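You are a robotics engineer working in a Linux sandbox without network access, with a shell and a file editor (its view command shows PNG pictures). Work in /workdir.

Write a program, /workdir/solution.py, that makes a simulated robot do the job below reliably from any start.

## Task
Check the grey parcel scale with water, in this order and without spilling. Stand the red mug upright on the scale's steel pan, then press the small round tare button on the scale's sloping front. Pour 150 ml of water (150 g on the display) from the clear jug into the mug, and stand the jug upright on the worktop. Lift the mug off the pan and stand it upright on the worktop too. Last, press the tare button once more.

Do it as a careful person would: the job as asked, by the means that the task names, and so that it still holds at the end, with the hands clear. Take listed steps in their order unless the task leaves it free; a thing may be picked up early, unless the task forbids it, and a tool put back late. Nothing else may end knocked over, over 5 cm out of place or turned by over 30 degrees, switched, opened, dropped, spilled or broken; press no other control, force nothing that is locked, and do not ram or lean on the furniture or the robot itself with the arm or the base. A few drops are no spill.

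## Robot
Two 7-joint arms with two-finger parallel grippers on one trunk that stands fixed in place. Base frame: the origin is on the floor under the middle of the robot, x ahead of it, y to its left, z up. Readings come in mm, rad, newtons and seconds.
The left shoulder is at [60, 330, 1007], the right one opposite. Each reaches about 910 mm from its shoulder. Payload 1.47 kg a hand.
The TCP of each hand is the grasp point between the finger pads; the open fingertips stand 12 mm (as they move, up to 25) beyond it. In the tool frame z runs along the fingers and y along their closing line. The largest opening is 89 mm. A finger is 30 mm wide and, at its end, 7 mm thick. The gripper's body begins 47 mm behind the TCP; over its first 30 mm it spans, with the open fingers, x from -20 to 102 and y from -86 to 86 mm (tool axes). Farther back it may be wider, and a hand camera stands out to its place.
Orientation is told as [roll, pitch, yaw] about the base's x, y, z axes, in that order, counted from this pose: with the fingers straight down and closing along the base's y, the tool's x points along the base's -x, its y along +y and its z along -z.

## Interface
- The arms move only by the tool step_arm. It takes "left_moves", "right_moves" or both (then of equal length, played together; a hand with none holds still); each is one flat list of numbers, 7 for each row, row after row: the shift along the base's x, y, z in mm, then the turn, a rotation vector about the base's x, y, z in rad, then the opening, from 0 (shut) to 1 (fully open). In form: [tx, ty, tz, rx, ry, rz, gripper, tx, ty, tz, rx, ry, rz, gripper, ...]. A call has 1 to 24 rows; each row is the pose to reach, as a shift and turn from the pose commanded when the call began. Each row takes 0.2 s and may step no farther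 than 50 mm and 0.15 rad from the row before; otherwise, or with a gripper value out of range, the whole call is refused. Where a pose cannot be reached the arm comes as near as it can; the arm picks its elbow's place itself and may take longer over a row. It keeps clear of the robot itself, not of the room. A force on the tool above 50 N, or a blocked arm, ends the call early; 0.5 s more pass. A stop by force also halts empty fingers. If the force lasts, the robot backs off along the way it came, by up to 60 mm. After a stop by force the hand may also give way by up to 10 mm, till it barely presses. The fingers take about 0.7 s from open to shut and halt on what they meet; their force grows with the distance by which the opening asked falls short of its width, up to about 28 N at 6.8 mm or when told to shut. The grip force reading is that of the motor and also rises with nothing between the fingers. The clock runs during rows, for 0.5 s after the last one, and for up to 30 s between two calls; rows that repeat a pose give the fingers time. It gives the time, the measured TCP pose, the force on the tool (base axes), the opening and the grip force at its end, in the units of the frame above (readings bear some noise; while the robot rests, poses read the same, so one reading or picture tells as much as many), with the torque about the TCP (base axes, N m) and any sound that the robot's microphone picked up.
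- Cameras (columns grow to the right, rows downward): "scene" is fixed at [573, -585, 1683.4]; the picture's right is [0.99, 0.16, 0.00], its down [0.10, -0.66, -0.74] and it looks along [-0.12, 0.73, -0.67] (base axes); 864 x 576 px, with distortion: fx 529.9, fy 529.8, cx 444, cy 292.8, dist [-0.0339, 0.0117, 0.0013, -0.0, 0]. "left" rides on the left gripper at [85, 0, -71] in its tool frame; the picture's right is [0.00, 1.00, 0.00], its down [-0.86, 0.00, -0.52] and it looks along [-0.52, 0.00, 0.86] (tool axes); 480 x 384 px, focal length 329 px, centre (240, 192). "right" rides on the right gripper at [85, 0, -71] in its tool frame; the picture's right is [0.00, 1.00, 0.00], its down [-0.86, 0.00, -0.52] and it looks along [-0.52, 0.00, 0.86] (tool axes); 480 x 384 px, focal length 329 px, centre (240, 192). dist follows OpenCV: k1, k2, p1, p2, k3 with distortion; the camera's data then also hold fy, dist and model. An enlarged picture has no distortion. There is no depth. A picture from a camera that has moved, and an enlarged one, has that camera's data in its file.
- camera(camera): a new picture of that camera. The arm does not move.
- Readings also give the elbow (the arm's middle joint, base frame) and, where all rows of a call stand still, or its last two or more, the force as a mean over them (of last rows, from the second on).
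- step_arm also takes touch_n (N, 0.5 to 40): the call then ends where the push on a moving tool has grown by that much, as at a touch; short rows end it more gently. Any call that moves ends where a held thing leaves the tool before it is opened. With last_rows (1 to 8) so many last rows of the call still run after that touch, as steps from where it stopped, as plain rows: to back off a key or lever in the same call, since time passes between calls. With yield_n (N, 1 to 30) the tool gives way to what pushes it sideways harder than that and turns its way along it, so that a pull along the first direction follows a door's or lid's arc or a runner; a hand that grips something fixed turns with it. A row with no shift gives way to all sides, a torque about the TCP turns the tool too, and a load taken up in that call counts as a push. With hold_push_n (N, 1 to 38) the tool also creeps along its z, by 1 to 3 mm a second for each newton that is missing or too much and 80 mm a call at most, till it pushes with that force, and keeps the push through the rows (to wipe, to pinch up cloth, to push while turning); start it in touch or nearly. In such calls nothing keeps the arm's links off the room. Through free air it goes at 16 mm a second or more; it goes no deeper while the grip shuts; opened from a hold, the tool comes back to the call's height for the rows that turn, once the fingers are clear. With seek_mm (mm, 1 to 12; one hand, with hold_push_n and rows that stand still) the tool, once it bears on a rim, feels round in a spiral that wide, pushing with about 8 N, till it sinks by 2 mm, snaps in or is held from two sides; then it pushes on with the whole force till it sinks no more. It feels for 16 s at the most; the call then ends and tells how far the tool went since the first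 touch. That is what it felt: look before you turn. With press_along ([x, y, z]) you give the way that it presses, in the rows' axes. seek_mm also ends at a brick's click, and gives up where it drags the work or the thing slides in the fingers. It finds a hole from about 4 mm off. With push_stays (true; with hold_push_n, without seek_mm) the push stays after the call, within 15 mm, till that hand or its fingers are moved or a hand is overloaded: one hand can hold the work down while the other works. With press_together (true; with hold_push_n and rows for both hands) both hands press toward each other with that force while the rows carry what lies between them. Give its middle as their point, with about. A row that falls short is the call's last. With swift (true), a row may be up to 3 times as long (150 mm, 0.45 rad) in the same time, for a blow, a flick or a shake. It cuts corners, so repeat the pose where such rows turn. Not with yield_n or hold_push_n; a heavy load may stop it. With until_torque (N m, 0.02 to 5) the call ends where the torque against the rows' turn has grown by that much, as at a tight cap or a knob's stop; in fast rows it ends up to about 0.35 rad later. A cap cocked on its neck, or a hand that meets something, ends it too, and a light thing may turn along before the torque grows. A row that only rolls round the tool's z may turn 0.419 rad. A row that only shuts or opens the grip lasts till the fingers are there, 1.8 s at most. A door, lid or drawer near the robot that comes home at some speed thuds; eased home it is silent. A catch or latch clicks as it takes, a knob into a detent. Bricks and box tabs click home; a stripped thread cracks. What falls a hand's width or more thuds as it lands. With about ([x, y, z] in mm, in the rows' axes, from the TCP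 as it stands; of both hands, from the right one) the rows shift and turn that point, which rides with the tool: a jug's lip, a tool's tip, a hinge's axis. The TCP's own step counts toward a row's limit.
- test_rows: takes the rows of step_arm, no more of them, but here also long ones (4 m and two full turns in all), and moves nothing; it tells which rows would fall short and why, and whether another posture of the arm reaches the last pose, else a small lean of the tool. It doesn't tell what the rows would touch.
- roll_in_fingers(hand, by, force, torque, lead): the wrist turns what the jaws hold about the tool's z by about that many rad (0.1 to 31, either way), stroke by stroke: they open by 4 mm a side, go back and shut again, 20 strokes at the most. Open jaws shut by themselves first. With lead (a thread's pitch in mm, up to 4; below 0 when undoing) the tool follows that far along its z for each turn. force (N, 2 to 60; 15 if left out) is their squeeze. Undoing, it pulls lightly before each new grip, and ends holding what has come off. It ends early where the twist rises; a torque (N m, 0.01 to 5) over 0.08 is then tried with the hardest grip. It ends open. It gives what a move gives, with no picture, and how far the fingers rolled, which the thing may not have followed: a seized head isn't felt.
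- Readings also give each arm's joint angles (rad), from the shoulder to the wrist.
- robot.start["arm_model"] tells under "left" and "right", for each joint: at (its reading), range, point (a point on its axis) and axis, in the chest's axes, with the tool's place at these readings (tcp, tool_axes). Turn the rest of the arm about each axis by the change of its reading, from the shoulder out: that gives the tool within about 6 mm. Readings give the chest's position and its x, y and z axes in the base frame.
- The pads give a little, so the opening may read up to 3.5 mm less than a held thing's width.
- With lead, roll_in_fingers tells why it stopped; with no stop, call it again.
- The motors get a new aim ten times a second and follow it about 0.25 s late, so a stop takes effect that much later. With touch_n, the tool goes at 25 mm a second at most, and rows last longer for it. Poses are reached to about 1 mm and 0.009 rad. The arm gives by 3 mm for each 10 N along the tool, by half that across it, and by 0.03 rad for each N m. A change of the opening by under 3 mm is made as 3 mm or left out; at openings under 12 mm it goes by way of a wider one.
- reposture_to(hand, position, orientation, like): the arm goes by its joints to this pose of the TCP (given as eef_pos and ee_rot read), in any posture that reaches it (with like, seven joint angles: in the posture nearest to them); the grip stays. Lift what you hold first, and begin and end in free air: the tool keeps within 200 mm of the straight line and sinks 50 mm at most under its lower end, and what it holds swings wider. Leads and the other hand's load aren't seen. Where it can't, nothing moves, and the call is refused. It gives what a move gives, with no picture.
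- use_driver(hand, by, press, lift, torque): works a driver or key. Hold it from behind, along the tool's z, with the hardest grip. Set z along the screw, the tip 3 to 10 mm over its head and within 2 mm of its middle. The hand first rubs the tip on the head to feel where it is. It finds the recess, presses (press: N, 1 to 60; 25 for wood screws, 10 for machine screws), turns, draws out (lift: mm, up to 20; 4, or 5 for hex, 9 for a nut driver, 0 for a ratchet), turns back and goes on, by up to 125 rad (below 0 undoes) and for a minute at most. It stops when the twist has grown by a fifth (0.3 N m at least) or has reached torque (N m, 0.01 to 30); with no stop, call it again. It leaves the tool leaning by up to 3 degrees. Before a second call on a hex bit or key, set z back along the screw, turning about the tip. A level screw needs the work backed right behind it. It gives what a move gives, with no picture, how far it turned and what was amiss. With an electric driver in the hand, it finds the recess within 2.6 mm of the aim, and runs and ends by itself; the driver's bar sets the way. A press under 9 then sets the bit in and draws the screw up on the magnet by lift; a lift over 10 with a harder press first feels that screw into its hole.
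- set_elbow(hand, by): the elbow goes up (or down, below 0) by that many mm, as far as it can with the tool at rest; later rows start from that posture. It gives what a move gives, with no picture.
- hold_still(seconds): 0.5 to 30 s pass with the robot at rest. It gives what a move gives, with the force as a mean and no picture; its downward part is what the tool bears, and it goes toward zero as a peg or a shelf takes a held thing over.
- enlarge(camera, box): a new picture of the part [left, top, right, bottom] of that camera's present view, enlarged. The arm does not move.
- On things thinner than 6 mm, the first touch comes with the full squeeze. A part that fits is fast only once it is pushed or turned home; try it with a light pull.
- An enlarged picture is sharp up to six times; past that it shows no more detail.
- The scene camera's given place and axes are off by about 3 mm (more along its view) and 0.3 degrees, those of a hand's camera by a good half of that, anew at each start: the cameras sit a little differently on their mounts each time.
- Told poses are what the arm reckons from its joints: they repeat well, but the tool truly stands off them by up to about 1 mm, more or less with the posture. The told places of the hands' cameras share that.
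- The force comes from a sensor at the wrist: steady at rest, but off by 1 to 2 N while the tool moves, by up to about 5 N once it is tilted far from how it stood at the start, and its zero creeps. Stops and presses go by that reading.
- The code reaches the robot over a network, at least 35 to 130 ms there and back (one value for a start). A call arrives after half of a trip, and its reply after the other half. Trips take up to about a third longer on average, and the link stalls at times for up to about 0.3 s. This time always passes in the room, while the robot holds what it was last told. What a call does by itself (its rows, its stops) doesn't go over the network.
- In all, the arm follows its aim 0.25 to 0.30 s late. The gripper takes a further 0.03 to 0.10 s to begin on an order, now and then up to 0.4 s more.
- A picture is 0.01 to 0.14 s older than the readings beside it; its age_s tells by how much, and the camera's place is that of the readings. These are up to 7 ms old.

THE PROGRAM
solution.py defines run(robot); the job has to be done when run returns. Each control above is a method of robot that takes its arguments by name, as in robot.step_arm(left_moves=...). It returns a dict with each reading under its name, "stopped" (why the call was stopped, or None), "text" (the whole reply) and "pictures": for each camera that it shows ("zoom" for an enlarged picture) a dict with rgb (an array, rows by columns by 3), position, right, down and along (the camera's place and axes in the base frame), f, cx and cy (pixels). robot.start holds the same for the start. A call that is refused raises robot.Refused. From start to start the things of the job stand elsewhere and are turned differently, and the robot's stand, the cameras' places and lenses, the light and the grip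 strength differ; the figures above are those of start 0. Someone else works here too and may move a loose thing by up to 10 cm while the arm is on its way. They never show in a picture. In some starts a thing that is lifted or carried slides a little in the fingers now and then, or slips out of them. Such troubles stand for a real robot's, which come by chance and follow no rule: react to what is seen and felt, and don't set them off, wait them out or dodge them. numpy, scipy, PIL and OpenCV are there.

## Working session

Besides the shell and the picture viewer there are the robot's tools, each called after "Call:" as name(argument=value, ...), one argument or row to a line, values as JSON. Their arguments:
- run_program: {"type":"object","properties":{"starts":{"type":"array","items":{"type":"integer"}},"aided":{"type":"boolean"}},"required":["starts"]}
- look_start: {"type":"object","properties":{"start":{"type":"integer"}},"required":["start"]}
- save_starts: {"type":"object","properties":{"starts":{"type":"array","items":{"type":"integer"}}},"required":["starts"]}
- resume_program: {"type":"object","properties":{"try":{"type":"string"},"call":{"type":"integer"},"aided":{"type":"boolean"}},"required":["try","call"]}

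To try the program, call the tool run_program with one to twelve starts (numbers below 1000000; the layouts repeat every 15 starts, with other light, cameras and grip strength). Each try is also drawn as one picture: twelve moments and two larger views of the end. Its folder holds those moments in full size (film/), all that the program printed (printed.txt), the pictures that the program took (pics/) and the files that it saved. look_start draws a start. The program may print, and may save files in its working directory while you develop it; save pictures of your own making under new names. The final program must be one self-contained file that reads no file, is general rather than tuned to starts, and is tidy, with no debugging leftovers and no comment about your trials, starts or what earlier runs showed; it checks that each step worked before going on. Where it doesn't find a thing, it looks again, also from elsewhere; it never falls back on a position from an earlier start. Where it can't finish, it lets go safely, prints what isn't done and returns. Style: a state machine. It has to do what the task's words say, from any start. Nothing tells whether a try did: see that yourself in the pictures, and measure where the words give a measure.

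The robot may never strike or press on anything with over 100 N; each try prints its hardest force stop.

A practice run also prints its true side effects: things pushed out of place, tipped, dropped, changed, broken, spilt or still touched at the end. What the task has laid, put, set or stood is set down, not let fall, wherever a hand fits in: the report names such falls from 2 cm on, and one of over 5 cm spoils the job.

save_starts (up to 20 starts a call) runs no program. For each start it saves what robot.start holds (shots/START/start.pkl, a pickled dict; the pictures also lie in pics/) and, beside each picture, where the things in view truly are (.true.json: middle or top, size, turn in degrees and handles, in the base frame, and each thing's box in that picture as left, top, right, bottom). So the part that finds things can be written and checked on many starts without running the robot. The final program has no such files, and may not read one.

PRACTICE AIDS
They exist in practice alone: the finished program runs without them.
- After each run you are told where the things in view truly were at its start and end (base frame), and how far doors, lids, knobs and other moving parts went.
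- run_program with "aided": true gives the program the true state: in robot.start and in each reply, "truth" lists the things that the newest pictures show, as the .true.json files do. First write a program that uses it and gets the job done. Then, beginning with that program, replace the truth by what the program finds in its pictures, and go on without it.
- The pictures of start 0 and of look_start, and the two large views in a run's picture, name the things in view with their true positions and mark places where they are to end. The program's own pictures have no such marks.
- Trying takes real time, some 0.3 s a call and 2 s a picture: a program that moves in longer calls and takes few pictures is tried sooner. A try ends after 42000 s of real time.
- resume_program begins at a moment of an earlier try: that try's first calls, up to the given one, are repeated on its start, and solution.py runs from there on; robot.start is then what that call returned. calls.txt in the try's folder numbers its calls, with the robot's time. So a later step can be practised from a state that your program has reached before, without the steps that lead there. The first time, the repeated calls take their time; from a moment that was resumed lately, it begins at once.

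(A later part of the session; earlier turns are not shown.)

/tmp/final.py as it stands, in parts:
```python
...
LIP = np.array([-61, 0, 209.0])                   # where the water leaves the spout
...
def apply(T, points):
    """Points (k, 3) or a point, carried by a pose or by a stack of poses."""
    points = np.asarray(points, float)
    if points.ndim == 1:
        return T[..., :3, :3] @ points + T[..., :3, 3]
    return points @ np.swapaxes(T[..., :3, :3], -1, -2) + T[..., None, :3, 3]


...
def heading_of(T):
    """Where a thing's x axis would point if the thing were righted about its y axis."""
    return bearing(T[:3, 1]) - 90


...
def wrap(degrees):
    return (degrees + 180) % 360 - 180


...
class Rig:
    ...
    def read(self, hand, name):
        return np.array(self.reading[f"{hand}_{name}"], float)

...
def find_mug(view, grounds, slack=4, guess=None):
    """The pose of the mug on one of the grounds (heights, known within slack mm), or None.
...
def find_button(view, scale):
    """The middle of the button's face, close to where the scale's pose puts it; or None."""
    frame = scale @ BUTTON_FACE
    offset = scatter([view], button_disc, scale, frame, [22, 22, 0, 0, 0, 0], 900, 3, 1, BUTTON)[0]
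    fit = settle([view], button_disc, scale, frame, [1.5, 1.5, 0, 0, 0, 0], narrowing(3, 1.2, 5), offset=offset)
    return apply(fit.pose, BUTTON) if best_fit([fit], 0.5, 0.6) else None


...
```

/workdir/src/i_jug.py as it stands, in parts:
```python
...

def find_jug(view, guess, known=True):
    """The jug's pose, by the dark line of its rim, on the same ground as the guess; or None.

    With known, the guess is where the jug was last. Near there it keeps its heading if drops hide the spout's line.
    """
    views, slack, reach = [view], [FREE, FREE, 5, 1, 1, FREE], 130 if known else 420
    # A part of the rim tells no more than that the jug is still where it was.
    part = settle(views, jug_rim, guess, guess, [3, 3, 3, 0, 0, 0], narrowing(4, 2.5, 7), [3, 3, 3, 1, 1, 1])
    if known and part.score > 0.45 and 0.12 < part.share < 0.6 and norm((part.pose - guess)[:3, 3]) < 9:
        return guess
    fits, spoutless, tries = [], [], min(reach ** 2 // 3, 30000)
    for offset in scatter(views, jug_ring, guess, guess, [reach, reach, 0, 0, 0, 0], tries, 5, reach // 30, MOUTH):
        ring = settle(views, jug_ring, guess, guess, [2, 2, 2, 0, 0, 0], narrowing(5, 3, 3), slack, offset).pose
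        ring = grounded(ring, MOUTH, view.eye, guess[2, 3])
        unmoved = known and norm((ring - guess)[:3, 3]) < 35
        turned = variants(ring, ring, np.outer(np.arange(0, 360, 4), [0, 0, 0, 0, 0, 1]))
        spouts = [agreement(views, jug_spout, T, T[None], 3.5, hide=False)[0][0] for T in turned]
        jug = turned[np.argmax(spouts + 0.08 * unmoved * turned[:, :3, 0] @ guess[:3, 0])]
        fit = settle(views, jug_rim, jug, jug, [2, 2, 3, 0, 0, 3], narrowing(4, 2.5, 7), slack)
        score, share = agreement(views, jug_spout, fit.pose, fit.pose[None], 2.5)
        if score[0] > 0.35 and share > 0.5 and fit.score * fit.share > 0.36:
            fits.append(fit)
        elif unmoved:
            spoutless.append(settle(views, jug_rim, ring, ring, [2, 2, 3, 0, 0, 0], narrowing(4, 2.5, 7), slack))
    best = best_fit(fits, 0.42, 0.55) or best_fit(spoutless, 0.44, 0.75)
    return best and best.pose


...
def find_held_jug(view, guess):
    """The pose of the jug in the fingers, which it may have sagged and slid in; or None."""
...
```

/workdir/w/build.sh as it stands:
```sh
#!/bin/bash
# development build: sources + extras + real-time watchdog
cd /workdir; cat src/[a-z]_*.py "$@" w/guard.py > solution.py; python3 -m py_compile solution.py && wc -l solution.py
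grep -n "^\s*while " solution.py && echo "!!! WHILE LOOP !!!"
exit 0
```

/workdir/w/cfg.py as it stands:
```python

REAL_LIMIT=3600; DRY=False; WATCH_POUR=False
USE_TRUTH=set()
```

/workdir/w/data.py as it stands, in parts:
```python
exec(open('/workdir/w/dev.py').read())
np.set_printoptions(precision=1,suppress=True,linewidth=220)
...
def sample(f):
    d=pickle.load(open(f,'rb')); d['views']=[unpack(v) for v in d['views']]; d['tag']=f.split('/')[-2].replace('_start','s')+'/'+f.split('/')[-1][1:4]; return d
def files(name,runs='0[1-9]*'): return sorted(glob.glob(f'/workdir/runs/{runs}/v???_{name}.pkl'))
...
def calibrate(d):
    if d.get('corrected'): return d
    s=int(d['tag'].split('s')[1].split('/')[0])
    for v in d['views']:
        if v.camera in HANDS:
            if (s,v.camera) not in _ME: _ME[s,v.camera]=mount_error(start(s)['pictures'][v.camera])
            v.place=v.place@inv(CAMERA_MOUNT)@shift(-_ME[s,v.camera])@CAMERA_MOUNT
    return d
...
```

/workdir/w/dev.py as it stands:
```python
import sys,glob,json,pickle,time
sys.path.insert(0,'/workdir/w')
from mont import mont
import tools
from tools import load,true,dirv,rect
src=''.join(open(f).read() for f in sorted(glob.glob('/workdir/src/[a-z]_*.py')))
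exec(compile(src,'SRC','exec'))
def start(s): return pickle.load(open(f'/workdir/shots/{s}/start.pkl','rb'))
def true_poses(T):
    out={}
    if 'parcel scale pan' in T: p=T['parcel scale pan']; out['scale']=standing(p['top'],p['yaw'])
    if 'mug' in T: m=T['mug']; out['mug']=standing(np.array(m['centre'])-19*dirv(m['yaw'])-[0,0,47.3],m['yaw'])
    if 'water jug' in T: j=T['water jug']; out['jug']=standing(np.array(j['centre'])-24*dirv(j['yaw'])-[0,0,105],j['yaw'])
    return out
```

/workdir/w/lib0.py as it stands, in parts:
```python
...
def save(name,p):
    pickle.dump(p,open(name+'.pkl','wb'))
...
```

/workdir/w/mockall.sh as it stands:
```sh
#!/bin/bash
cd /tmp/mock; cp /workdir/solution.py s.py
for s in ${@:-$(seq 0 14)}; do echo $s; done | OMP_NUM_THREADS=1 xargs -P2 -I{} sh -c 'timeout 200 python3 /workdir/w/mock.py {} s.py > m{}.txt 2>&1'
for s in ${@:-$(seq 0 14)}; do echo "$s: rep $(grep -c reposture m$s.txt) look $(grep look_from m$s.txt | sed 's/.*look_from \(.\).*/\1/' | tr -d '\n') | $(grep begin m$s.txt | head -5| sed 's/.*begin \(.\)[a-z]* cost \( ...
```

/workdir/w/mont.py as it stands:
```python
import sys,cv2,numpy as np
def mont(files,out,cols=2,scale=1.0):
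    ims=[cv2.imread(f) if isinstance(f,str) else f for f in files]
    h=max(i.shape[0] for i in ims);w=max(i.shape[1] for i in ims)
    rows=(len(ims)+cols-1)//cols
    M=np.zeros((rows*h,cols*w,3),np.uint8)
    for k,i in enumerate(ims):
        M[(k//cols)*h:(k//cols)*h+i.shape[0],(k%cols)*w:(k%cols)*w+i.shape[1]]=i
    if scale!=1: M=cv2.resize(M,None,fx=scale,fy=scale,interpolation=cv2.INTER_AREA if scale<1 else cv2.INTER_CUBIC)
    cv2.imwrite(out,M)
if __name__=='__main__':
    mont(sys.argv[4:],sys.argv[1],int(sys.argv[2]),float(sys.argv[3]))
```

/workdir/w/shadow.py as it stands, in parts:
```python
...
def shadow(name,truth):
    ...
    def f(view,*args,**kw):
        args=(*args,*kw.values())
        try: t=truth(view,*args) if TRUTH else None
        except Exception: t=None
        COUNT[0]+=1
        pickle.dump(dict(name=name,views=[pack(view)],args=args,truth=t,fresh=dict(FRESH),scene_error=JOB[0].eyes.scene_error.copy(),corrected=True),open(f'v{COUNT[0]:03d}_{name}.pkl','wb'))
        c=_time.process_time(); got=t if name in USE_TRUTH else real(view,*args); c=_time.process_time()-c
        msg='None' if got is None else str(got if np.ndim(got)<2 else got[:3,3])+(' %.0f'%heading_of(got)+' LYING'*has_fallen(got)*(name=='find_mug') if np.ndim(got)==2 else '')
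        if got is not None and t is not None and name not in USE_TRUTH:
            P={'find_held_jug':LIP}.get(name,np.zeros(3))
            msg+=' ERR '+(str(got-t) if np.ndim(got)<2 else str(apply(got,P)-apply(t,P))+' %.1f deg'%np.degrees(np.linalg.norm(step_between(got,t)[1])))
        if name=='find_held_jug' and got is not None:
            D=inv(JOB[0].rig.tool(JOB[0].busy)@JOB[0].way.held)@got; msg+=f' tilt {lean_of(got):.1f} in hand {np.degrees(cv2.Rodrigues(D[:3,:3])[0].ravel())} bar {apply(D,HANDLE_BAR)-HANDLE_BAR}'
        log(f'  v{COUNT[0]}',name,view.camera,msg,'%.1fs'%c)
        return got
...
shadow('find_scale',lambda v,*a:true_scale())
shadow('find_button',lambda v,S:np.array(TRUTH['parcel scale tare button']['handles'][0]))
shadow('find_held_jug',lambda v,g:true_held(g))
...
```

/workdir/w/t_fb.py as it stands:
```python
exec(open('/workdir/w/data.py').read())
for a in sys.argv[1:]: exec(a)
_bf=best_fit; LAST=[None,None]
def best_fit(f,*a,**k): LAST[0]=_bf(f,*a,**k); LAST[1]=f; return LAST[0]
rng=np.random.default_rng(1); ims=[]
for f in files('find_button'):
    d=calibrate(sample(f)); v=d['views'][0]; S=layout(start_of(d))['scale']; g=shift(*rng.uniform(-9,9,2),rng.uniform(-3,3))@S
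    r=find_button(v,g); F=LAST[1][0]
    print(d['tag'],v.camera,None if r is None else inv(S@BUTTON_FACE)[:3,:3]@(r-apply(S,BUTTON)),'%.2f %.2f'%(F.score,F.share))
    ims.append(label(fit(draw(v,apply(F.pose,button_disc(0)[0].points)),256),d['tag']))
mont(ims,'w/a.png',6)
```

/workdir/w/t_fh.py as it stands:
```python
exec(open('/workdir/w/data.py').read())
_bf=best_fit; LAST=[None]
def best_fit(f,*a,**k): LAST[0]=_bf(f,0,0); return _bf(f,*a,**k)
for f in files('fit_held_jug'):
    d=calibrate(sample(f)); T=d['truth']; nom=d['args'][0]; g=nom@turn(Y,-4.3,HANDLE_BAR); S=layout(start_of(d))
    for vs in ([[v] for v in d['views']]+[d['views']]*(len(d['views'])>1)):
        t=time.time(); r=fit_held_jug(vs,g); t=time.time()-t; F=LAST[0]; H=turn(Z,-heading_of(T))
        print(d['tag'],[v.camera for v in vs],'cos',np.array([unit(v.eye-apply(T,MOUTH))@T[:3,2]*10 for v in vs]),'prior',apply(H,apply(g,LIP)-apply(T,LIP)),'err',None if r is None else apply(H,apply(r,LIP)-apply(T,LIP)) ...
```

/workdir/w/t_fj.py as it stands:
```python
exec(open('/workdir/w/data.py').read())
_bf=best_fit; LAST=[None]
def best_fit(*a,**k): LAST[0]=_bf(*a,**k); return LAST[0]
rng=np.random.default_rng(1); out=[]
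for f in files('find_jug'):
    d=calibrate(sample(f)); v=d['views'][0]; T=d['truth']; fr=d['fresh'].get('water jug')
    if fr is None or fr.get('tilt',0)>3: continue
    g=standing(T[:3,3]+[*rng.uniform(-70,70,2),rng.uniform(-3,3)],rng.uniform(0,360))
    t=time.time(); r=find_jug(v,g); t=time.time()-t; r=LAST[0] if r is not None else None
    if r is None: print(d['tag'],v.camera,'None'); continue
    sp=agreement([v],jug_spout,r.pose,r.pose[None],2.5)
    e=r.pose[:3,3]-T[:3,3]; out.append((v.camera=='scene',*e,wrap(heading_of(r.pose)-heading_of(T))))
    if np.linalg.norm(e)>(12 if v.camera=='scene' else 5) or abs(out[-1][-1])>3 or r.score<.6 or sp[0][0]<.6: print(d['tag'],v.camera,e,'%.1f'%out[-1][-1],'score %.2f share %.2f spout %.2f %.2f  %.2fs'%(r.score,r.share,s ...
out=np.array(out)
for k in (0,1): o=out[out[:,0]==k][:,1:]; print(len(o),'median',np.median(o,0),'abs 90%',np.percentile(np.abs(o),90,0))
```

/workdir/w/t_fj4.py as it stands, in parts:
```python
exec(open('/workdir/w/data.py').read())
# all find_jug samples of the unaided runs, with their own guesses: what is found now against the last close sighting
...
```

View /workdir/w/a.png

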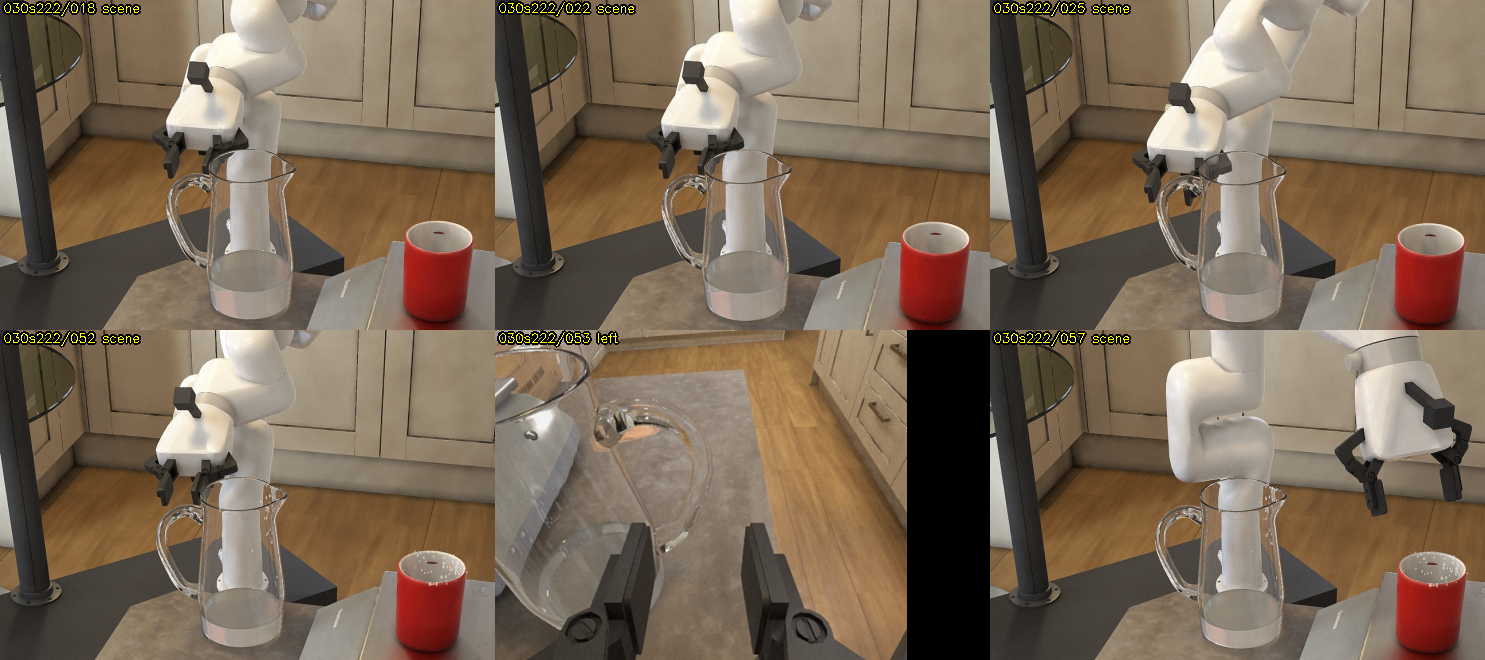

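```bash
cd /workdir; sed -i 's/^def best_fit(\*a,\*\*k): LAST\[0\]=_bf(\*a,\*\*k); return LAST\[0\]/&/' w/t_fj.py; (timeout 280 python3 w/t_fj.py | cut -c1-130 | tail -45) & (timeout 280 python3 w/t_fh.py | cut -c1-150 | tail -14 > /tmp/fh.txt; timeout 100 python3 w/t_fb.py | tail -5 | cut -c1-150 >> /tmp/fh.txt) ; wait; echo; cat /tmp/fh.txt
```

```text
023s4/035 left None
023s4/042 scene None
023s4/043 scene None
023s6/006 scene None
023s6/011 scene None
023s6/019 scene None
023s6/020 left None
023s6/024 scene None
023s6/025 left None
023s6/028 scene None
023s6/029 scene None
023s6/034 scene None
023s6/038 scene None
023s6/044 scene None
028s10/060 scene None
028s10/064 scene None
028s10/070 scene None
028s12/006 scene None
028s4/006 scene None
028s4/007 left [-2.7 -1.2  2.1] -0.1 score 0.62 share 1.00 spout 0.40 1.00  0.13s
028s4/011 scene None
028s4/019 scene None
028s4/020 left None
028s4/022 scene None
028s4/023 left None
028s4/024 scene None
028s4/074 scene None
028s4/075 left [-0.7 -0.7 -1.2] 0.2 score 0.74 share 1.00 spout 0.58 1.00  0.12s
028s4/078 scene None
028s4/084 scene None
028s4/085 left [ 0.6 -1.9  0.1] 174.8 score 0.44 share 1.00 spout 0.10 1.00  0.14s
028s4/086 right [-0.4 -0.5 -1.9] -0.1 score 0.74 share 1.00 spout 0.41 1.00  0.13s
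028s7/006 scene None
028s7/061 scene [-1.4  0.6  0.7] -0.9 score 0.58 share 1.00 spout 0.48 1.00  0.14s
028s7/064 scene None
028s7/070 scene [-1.6  0.7  0.6] -0.7 score 0.54 share 1.00 spout 0.39 1.00  0.13s
028s8/064 scene [-2.  -2.4  5.1] -1.2 score 0.81 share 1.00 spout 0.48 1.00  0.14s
028s8/067 scene [-1.3 -4.8  7.7] -2.3 score 0.80 share 1.00 spout 0.48 1.00  0.15s
028s8/073 scene [-2.2 -1.4  3.2] -1.2 score 0.78 share 1.00 spout 0.41 1.00  0.14s
028s9/006 scene None
028s9/073 scene [-0.3  1.5  1.5] 1.1 score 0.72 share 1.00 spout 0.57 1.00  0.13s
028s9/076 scene [ 0.6 -2.3  5.8] 2.8 score 0.71 share 1.00 spout 0.52 1.00  0.13s
028s9/082 scene [ 0.9 -3.3  6.7] 1.5 score 0.72 share 1.00 spout 0.56 1.00  0.12s
79 median [-0.5 -0.7  0.5  0. ] abs 90% [1.8 2.  2.3 1.8]
125 median [0.2 0.8 1.8 0. ] abs 90% [4.7 5.2 5.1 2.3]

028s7/068 left [0.7 1.4 0.5] 0.97 1.00
028s8/018 left [ 0.5  0.1 -0.8] 0.97 1.00
028s8/071 left [ 0.3  0.1 -1.6] 0.97 1.00
028s9/016 left [ 2.6 -0.1  0.6] 0.96 1.00
028s9/080 left [2.4 3.  2.5] 0.96 1.00Traceback (most recent call last):
  File "/workdir/w/t_fh.py", line 7, in <module>
    t=time.time(); r=fit_held_jug(vs,g); t=time.time()-t; F=LAST[0]; H=turn(Z,-heading_of(T))
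                     ^^^^^^^^^^^^
NameError: name 'fit_held_jug' is not defined. Did you mean: 'find_held_jug'?
Traceback (most recent call last):
  File "/workdir/w/t_fb.py", line 7, in <module>
    d=calibrate(sample(f)); v=d['views'][0]; S=layout(start_of(d))['scale']; g=shift(*rng.uniform(-9,9,2),rng.uniform(-3,3))@S
                                               ~~~~~~^^^^^^^^^^^^^
  File "<string>", line 26, in layout
FileNotFoundError: [Errno 2] No such file or directory: '/workdir/shots/210/pics/000_scene.true.json'
```

```bash
cd /workdir; cat > w/t_reg.py <<'EOF'
import sys,os
code=open('/workdir/w/data.py').read().replace("open('/workdir/w/dev.py').read()","open('/workdir/w/dev.py').read().replace('/workdir/src/','/workdir/%s/')"%sys.argv[1])
exec(code)
E=[];none=0
for f in files('find_held_jug','02[2-8]*'):
    d=sample(f)
    if d['truth'] is None or 'water jug' not in d['fresh'] or not d.get('corrected'): continue
    r=find_held_jug(d['views'][0],*d['args'])
    if r is None: none+=1
    else: E.append(norm(apply(r,LIP)-apply(d['truth'],LIP)))
print(sys.argv[1],'held',len(E),'none',none,np.percentile(E,[50,90,100]))
E=[];none=0
for f in files('find_jug','02[2-8]*'):
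    d=sample(f); a=d['args']
    if d['truth'] is None or 'water jug' not in d['fresh'] or not d.get('corrected') or d['fresh']['water jug'].get('tilt',0)>3: continue
    if len(a)>1 and sys.argv[1]=='src': a=(a[0],a[1]==130)
    r=find_jug(d['views'][0],*a)
    if r is None: none+=1
    else: E.append((norm((r-d['truth'])[:3,3]),abs(wrap(heading_of(r)-heading_of(d['truth'])))))
print(sys.argv[1],'jug',len(E),'none',none,np.percentile(E,[50,90,99,100],0).T)
E=[];none=0
for f in files('find_mug','02[38]*'):
    d=sample(f); a=d['args']
    if d['truth'] is None or 'mug' not in d['fresh'] or not d.get('corrected') or d['fresh']['mug'].get('tilt',0)>3: continue
    r=find_mug(d['views'][0],*a)
    if r is None: none+=1
    else: E.append((norm((r-d['truth'])[:3,3]),abs(wrap(heading_of(r)-heading_of(d['truth'])))))
print(sys.argv[1],'mug',len(E),'none',none,np.percentile(E,[50,90,99,100],0).T)
E=[];none=0
for f in files('find_button','02[2-8]*'):
    d=sample(f); r=find_button(d['views'][0],*d['args'])
    if r is None: none+=1
    elif d['truth'] is not None: E.append(norm(r-d['truth']))
print(sys.argv[1],'button',len(E),'none',none,np.percentile(E,[50,90,100]))
EOF
export OMP_NUM_THREADS=1; timeout 500 python3 w/t_reg.py src > /tmp/a.txt 2>&1 & timeout 500 python3 w/t_reg.py src_bak_030 > /tmp/b.txt 2>&1; wait; cat /tmp/b.txt /tmp/a.txt
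```

```text
src_bak_030 held 55 none 3 [3.5 6.2 7.7]
src_bak_030 jug 128 none 34 [[2.5 5.  7.  8.3]
 [0.9 1.9 2.5 2.7]]
src_bak_030 mug 218 none 1 [[  2.5   5.7  11.4  17.8]
 [  1.    3.   22.  155. ]]
src_bak_030 button 21 none 0 [3.2 5.2 6.5]
src held 55 none 3 [ 3.2  6.4 11.9]
src jug 133 none 29 [[2.5 4.9 7.  8.2]
 [0.9 2.  2.8 9.2]]
src mug 218 none 1 [[  2.5   5.7  11.5  17.8]
 [  1.    3.   22.  155. ]]
src button 21 none 0 [3.2 5.2 6.5]
```

```bash
cd /workdir; w/build.sh w/cfg.py w/shadow.py; (time timeout 560 w/mockall.sh) 2>&1 | cut -c1-200
```

```text
2131 solution.py
0: rep 1 look lll | l1.7o89p60 l2.6o0p73 l1.5o44p14 l2.7o89p72 l2.8o0p85  | The display shows 150 g.;OK; 22 s, robot time 200;
1: rep 3 look rrr | l2.1o89p72 l1.8o0p73 l3.6o44p14 l2.6o89p72 l1.8o0p73  | The display shows 150 g.;OK; 22 s, robot time 226;
2: rep 5 look rlllNNrl | l3.2o89p72 l3.5o0p73 l3.1o44p14 l2.0o89p45 r3.7o0p57  | The display shows 150 g.;OK; 21 s, robot time 244;
3: rep 3 look rll | l3.2o89p72 r4.4o0p51 l4.1o44p14 l3.8o89p72 r4.7o0p51  | The display shows 150 g.;OK; 19 s, robot time 232;
4: rep 0 look rll | l1.4o89p60 l2.2o0p73 l1.4o44p14 l1.8o89p72 l2.4o0p67  | The display shows 150 g.;OK; 21 s, robot time 207;
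5: rep 0 look rll | l1.5o89p45 l3.7o0p51 l1.6o44p14 l1.9o89p45 l4.5o0p51  | The display shows 150 g.;OK; 13 s, robot time 200;
6: rep 5 look llllrl | l1.5o89p72 l0.6o0p59 l3.4o44p23 l1.7o89p72 l0.9o0p59  | The display shows 150 g.;OK; 25 s, robot time 229;
7: rep 1 look lll | l1.9o89p72 l3.4o0p69 l1.7o44p14 l1.7o89p84 l3.6o0p85  | The display shows 150 g.;OK; 22 s, robot time 198;
8: rep 3 look rrr | l2.0o89p72 l0.5o0p59 l3.3o44p32 l1.6o89p60 l0.6o0p59  | The display shows 150 g.;OK; 23 s, robot time 211;
9: rep 6 look rlllrl | l1.7o89p60 l1.7o0p67 l3.7o44p4 l2.7o89p72 l1.7o0p67  | The display shows 150 g.;OK; 24 s, robot time 238;
10: rep 5 look rrr | l1.4o89p60 l0.5o0p59 l3.3o44p32 l1.4o89p60 l0.5o0p59  | The display shows 150 g.;OK; 23 s, robot time 215;
11: rep 0 look rlllll | l1.4o89p60 l1.6o0p67 r1.8o44p4 l1.4o89p60 l1.6o0p67  | The display shows 150 g.;OK; 28 s, robot time 226;
12: rep 5 look rllNNNNNNN | l1.7o89p60 l0.4o0p59 l4.0o44p14 l1.8o89p45 l0.4o0p59  | The display shows 150 g.;OK; 22 s, robot time 213;
13: rep 2 look rll | l3.7o36p60 l3.0o0p73 l1.1o44p14 l3.6o36p60 l2.8o0p85  | The display shows 150 g.;OK; 68 s, robot time 199;
14: rep 1 look rlllrl | l3.7o36p60 l4.9o0p65 l1.0o44p14 l4.6o36p60 l5.2o0p65  | The display shows 150 g.;OK; 33 s, robot time 233;

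real	3m28.450s
user	6m2.256s
sys	0m25.895s
```

```bash
cd /workdir && python3 w/final.py && wc -l solution.py && head -60 solution.py && ls
```

```text
2006 lines; long: [] while: 0
unused local laid_mugs {'arm'}
undefined set()
2006 solution.py
"""Check a parcel scale with 150 g of water, using two arms.

Lengths are in mm and poses are 4x4 matrices in the robot's base frame. The frames of the things:
  scale  origin in the middle of the pan's top, x to its right, y to its back, z up
  mug    origin in the middle of its foot, x toward the handle, z up
  jug    origin in the middle of its foot, x toward the handle (the spout is at -x), z up
"""
import collections
import contextlib
import functools
import itertools
import re

import cv2
import numpy as np
from numpy.linalg import inv, norm
from scipy.spatial.transform import Rotation

TARGET_GRAMS = 150

# The things' own measures.
PAN_HEIGHT = 105                                  # of the pan's top over the worktop
PAN_CORNERS = np.array([[x, y, -3.0] for x, y in ((-159, -114), (159, -114), (159, 116), (-159, 116))])
BUTTON = np.array([60, -164.5, -39.0])            # middle of the tare button's face
SLOPE = np.array([0, -0.51, 0.86])                # normal of the scale's sloping front
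WINDOW = np.array([0, 125, 277.0])                # middle of the display's window
MUG_HEIGHT, MUG_RADIUS = 95, 39
MUG_MIDDLE = np.array([0, 0, MUG_HEIGHT / 2])
JUG_HEIGHT, JUG_RADIUS = 209, 49
LIP = np.array([-61, 0, 209.0])                   # where the water leaves the spout
HANDLE_BAR = np.array([104, 0, 136.0])            # where the fingers take the jug's handle


class Trouble(Exception):
    """A step did not work; the state machine decides how to go on."""


class NoWay(Trouble):
    """An arm can't get where it should; nothing has been touched."""


# ---------------------------------------------------------------- geometry

X, Y, Z = np.eye(3)
FINGERS_DOWN = np.diag([-1.0, 1.0, -1.0])
HANDS = ("left", "right")
CAMERAS = ("scene", *HANDS)


def other(hand):
    return HANDS[hand == "left"]


def unit(v):
    v = np.asarray(v, float)
    return v / norm(v, axis=-1, keepdims=True)


def pose(R=np.eye(3), p=(0, 0, 0)):
    T = np.eye(4)
__pycache__
pics
runs
shots
solution.py
src
src_bak_028
src_bak_030
src_old
start0
w
```

Call:
run_program(
  starts=[302,303,304,307,310,311],
)

```text
start 302: the program ran to its end; ended at 275 s after 211 calls; force stops 0; side effects: none; picture: runs/031_start302/film.png
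truly, at the start (base frame, mm): mug middle [667.0, -90.0, 957.0], turned -95.0 degrees; parcel scale pan top [750.0, 290.0, 1015.0], turned -45.0 degrees; parcel scale tare button middle [676.0, 132.0, 974.0], slid to -0.0 (shut 0.0, open 2.0); water jug middle [484.0, 95.0, 1015.0], turned -162.0 degrees; short worktop top [750.0, 85.0, 910.0], turned 45.0 degrees
truly, at the end (base frame, mm): mug middle [683.0, -85.0, 957.0], turned -36.0 degrees; parcel scale pan top [750.0, 290.0, 1015.0], turned -45.0 degrees; parcel scale tare button middle [676.0, 132.0, 974.0], slid to -0.0 (shut 0.0, open 2.0); water jug middle [484.0, 97.0, 1015.0], turned -160.0 degrees; short worktop top [750.0, 85.0, 910.0], turned 45.0 degrees
truly, parts that move: parcel scale tare button slides from 0 (shut) to 2 (open) mm: -0 at the start, -0 to 1.1 on the way, -0 at the end
The display shows 150 g.
The scale is checked.

start 303: the program ran to its end; ended at 326 s after 227 calls; force stops 0; side effects: none; picture: runs/031_start303/film.png
truly, at the start (base frame, mm): mug middle [624.0, -55.0, 957.0], turned -170.0 degrees; parcel scale pan top [732.0, 307.0, 1015.0], turned -45.0 degrees; parcel scale tare button middle [659.0, 149.0, 974.0], slid to -0.0 (shut 0.0, open 2.0); water jug middle [508.0, 59.0, 1015.0], turned 54.0 degrees
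truly, at the end (base frame, mm): mug middle [631.0, -37.0, 957.0], turned 123.0 degrees; parcel scale pan top [732.0, 307.0, 1015.0], turned -45.0 degrees; parcel scale tare button middle [659.0, 149.0, 974.0], slid to -0.0 (shut 0.0, open 2.0); water jug middle [507.0, 61.0, 1015.0], turned 52.0 degrees
truly, parts that move: parcel scale tare button slides from 0 (shut) to 2 (open) mm: -0 at the start, -0 to 1 on the way, -0 at the end
The display shows 150 g.
The scale is checked.

start 304: the program ran to its end; ended at 283 s after 221 calls; force stops 0; side effects: none; picture: runs/031_start304/film.png
truly, at the start (base frame, mm): mug middle [530.0, -22.0, 957.0], turned -146.0 degrees; parcel scale pan top [618.0, 351.0, 1009.0], turned -45.0 degrees; parcel scale tare button middle [546.0, 192.0, 971.0], slid to -0.0 (shut 0.0, open 2.0); water jug middle [347.0, 102.0, 1015.0], turned 164.0 degrees; short worktop top [679.0, 85.0, 910.0], turned 45.0 degrees
truly, at the end (base frame, mm): mug middle [537.0, -30.0, 957.0], turned -108.0 degrees; parcel scale pan top [618.0, 351.0, 1009.0], turned -45.0 degrees; parcel scale tare button middle [546.0, 192.0, 971.0], slid to -0.0 (shut 0.0, open 2.0); water jug middle [346.0, 100.0, 1015.0], turned 163.0 degrees; short worktop top [679.0, 85.0, 910.0], turned 45.0 degrees
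truly, parts that move: parcel scale tare button slides from 0 (shut) to 2 (open) mm: -0 at the start, -0 to 1.5 on the way, -0 at the end
taking the mug: the mug has been moved
The display shows 150 g.
The scale is checked.

start 307: the program ran to its end; ended at 242 s after 218 calls; force stops 0; side effects: none; picture: runs/031_start307/film.png
truly, at the start (base frame, mm): mug middle [486.0, 33.0, 957.0], turned 145.0 degrees; parcel scale pan top [589.0, 380.0, 1015.0], turned -45.0 degrees; parcel scale tare button middle [516.0, 222.0, 974.0], slid to -0.0 (shut 0.0, open 2.0); water jug middle [332.0, 168.0, 1015.0], turned 163.0 degrees; short worktop top [643.0, 120.0, 910.0], turned 45.0 degrees; parcel scale middle [575.0, 365.0, 1120.0], turned -45.0 degrees
truly, at the end (base frame, mm): mug middle [499.0, 38.0, 957.0], turned 101.0 degrees; parcel scale pan top [589.0, 380.0, 1015.0], turned -45.0 degrees; parcel scale tare button middle [516.0, 222.0, 974.0], slid to -0.0 (shut 0.0, open 2.0); water jug middle [330.0, 166.0, 1015.0], turned 162.0 degrees; short worktop top [643.0, 120.0, 910.0], turned 45.0 degrees
truly, parts that move: parcel scale tare button slides from 0 (shut) to 2 (open) mm: -0 at the start, -0 to 1.8 on the way, -0 at the end
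The display shows 150 g.
The scale is checked.

start 310: the program ran to its end; ended at 277 s after 216 calls; force stops 0; side effects: none; picture: runs/031_start310/film.png
truly, at the start (base frame, mm): mug middle [602.0, -80.0, 957.0], turned -99.0 degrees; parcel scale pan top [684.0, 285.0, 1015.0], turned -45.0 degrees; parcel scale tare button middle [611.0, 127.0, 974.0], slid to -0.0 (shut 0.0, open 2.0); water jug middle [388.0, 18.0, 1015.0], turned 102.0 degrees; short worktop top [679.0, 85.0, 910.0], turned 45.0 degrees
truly, at the end (base frame, mm): mug middle [609.0, -82.0, 957.0], turned -77.0 degrees; parcel scale pan top [684.0, 285.0, 1015.0], turned -45.0 degrees; parcel scale tare button middle [611.0, 127.0, 974.0], slid to -0.0 (shut 0.0, open 2.0); water jug middle [371.0, 8.0, 1015.0], turned 89.0 degrees; short worktop top [679.0, 85.0, 910.0], turned 45.0 degrees
truly, parts that move: parcel scale tare button slides from 0 (shut) to 2 (open) mm: -0 at the start, -0 to 1.3 on the way, -0 at the end
The display shows 150 g.
The scale is checked.

start 311: the program ran to its end; ended at 282 s after 212 calls; force stops 0; side effects: none; picture: runs/031_start311/film.png
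truly, at the start (base frame, mm): mug middle [398.0, -80.0, 957.0], turned 0.0 degrees; parcel scale pan top [715.0, 108.0, 1015.0], turned -90.0 degrees; parcel scale tare button middle [551.0, 48.0, 974.0], slid to -0.0 (shut 0.0, open 2.0); water jug middle [333.0, 139.0, 1015.0], turned -148.0 degrees; short worktop top [590.0, -70.0, 910.0], turned 0.0 degrees; parcel scale middle [695.0, 108.0, 1120.0], turned -90.0 degrees
truly, at the end (base frame, mm): mug middle [398.0, -79.0, 957.0], turned 0.0 degrees; parcel scale pan top [715.0, 108.0, 1015.0], turned -90.0 degrees; parcel scale tare button middle [551.0, 48.0, 974.0], slid to -0.0 (shut 0.0, open 2.0); water jug middle [331.0, 135.0, 1015.0], turned -150.0 degrees
truly, parts that move: parcel scale tare button slides from 0 (shut) to 2 (open) mm: -0 at the start, -0 to 1.8 on the way, -0 at the end
The display shows 150 g.
The scale is checked.
```

```bash
cd /workdir && ls runs | tail -8 && for s in 302 303 304 307 310 311; do echo == $s; cat runs/031_start$s/printed.txt; done; md5sum solution.py; cp solution.py w/solution_final_031.py
```

```text
030_start223
030_start224
031_start302
031_start303
031_start304
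031_start307
031_start310
031_start311
== 302
The display shows 150 g.
The scale is checked.
== 303
The display shows 150 g.
The scale is checked.
== 304
taking the mug: the mug has been moved
The display shows 150 g.
The scale is checked.
== 307
The display shows 150 g.
The scale is checked.
== 310
The display shows 150 g.
The scale is checked.
== 311
The display shows 150 g.
The scale is checked.
fe4073c83bbfe68602dfb192fe6bbcec  solution.py
```

View /workdir/runs/031_start302/film.png

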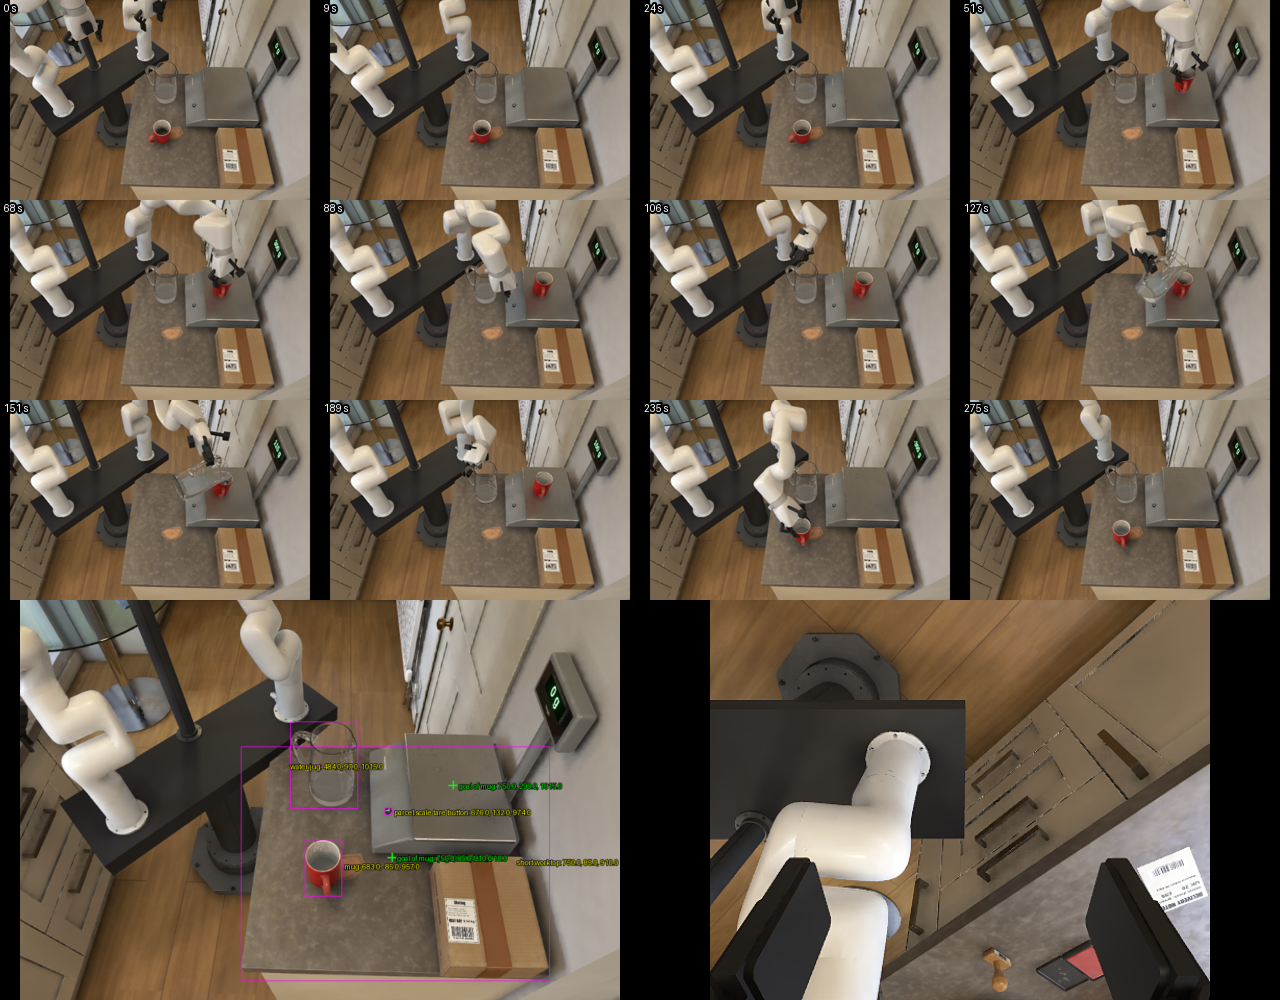

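```bash
cd /workdir && python3 -c "
from PIL import Image
ims=[Image.open(f'runs/031_start{s}/film.png').convert('RGB') for s in (303,304,307,310,311)]
W=Image.new('RGB',(1860,1600))
for i,im in enumerate(ims):
    a=im.crop((0,400,1280,600)); b=im.crop((20,600,620,1000)).resize((480,320))
    W.paste(a,(0,i*320+60)); W.paste(b,(1300,i*320))
W.save('w/a.png')
"; ls runs/031_start303/film | head -20; ls runs/031_start303/pics | wc -l
```

```text
00_0s.png
01_9s.png
02_32s.png
03_51s.png
04_76s.png
05_96s.png
06_123s.png
07_151s.png
08_193s.png
09_228s.png
10_287s.png
11_326s.png
164
```

View /workdir/w/a.png

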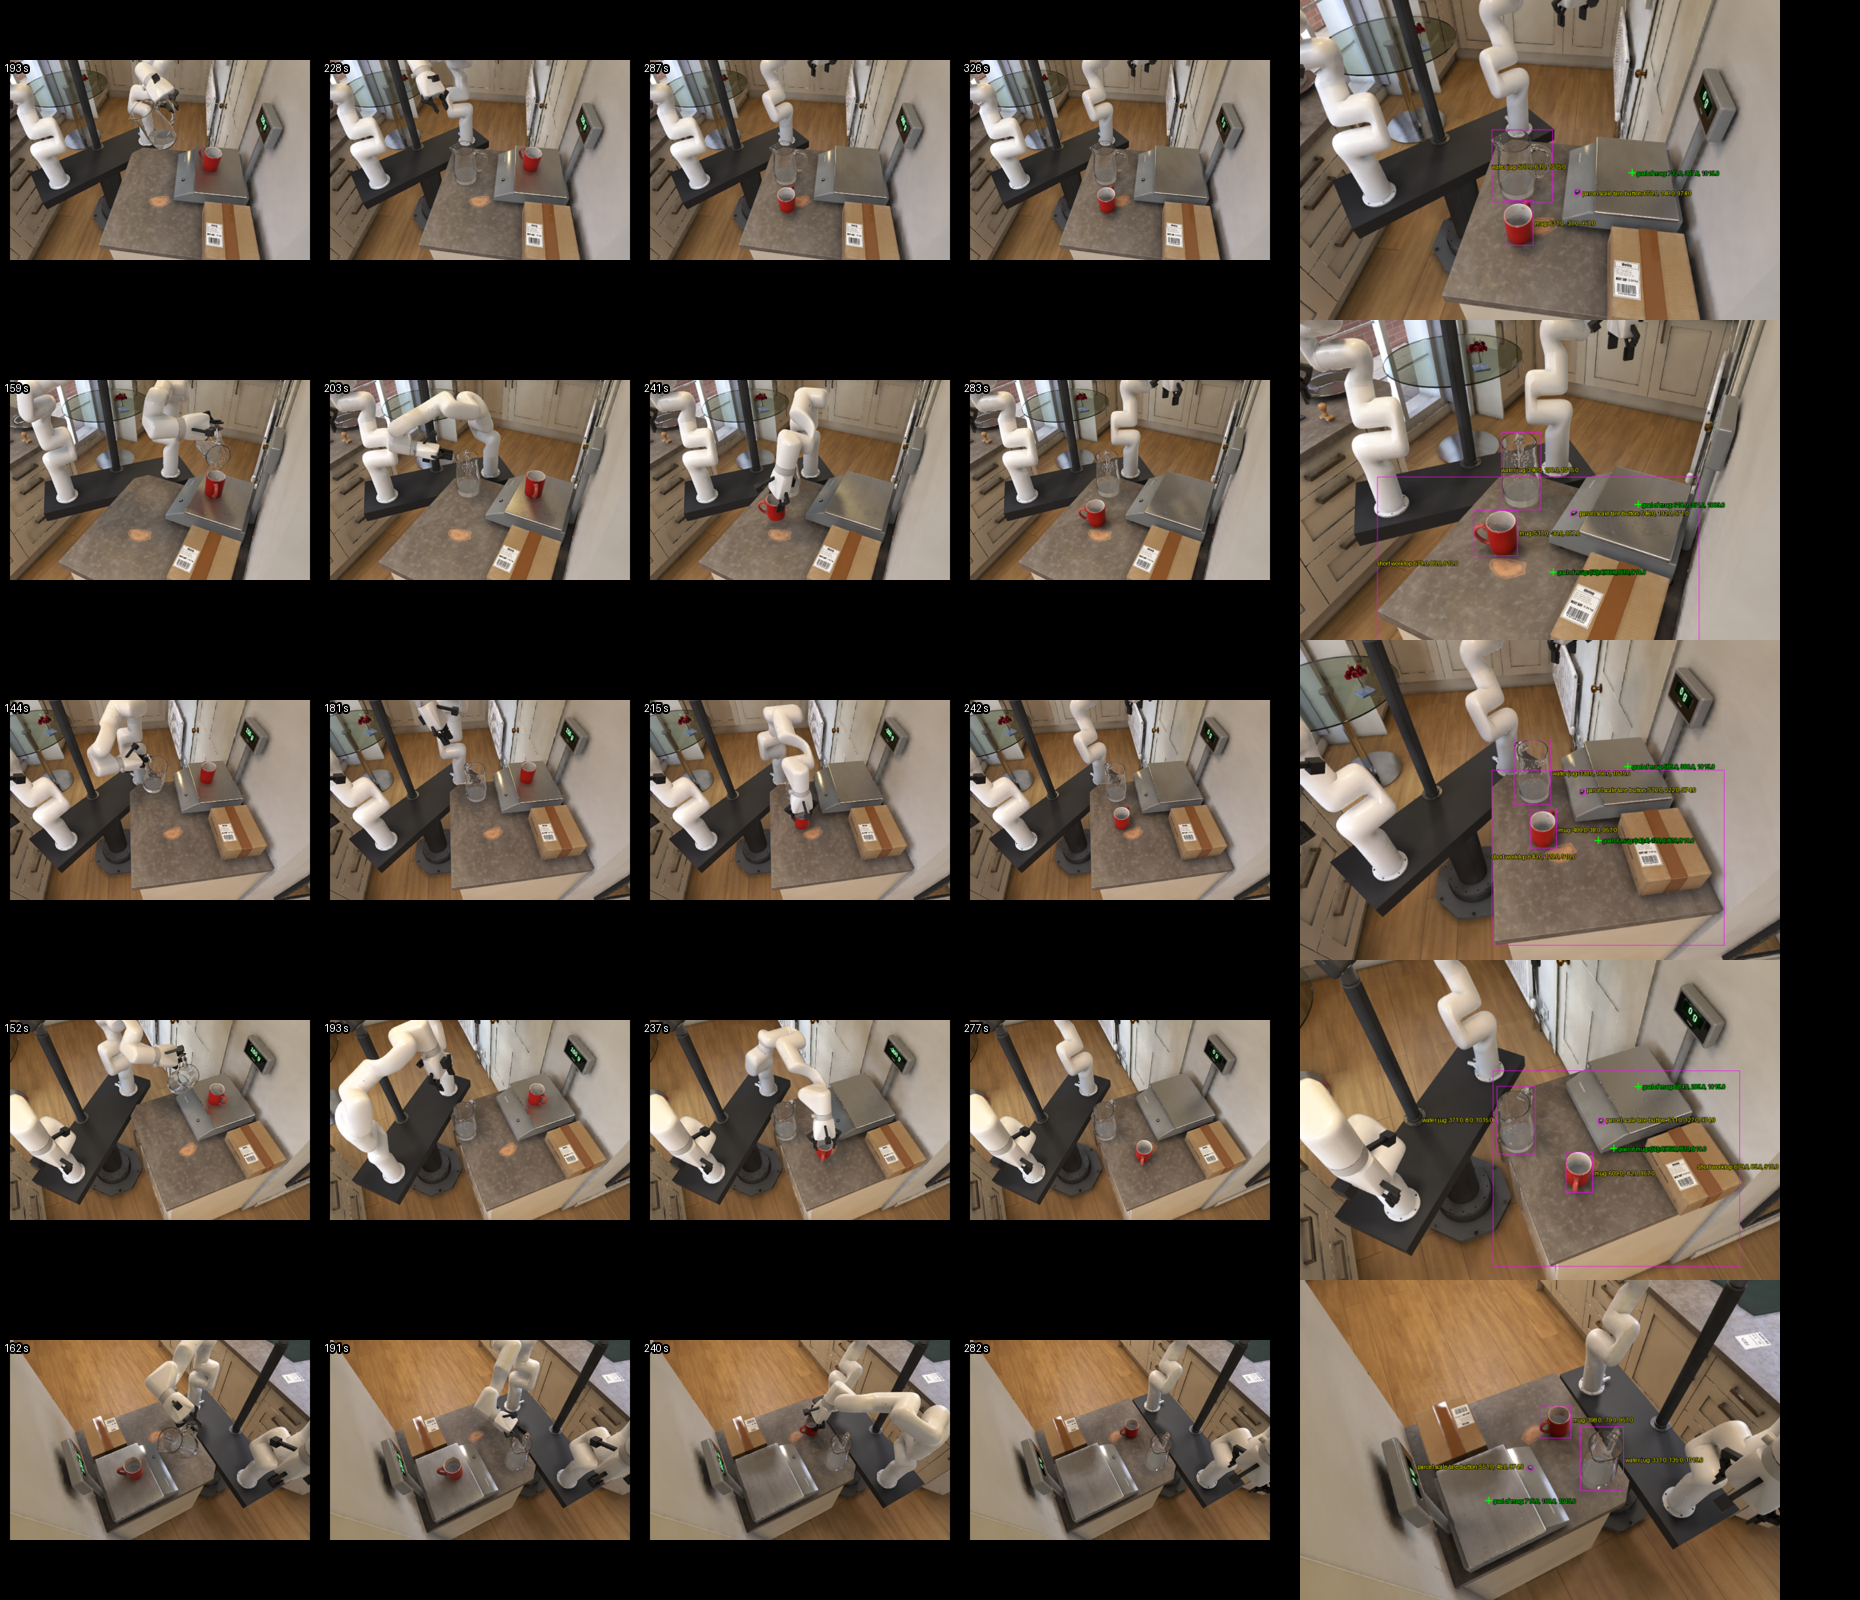

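```bash
cd /workdir && ls runs/031_start310/pics | head -8; python3 -c "
from PIL import Image
import glob
f=sorted(glob.glob('runs/031_start310/film/*.png')); print(f)
W=Image.new('RGB',(1728,1152))
for i,k in enumerate((0,6,9,11)):
    W.paste(Image.open(f[k]).convert('RGB').resize((864,576)),((i%2)*864,(i//2)*576))
W.save('w/a.png')
"; cut -c1-150 runs/031_start310/calls.txt | sed -n '1,12p'
```

```text
000_left.json
000_left.png
000_right.json
000_right.png
000_scene.json
000_scene.png
004_scene.json
004_scene.png
['runs/031_start310/film/00_0s.png', 'runs/031_start310/film/01_9s.png', 'runs/031_start310/film/02_23s.png', 'runs/031_start310/film/03_51s.png', 'runs/031_start310/film/04_69s.png', 'runs/031_start310/film/05_88s.png', 'runs/031_start310/film/06_104s.png', 'runs/031_start310/film/07_126s.png', 'runs/031_start310/film/08_152s.png', 'runs/031_start310/film/09_193s.png', 'runs/031_start310/film/10_237s.png', 'runs/031_start310/film/11_277s.png']
1 3.9 s step_arm
2 7.7 s step_arm
3 7.7 s camera
4 8.2 s enlarge
5 8.5 s camera
6 13.3 s step_arm
7 13.3 s camera
8 13.6 s enlarge
9 13.9 s enlarge
10 14.1 s camera
11 17.0 s step_arm
12 17.0 s camera
```

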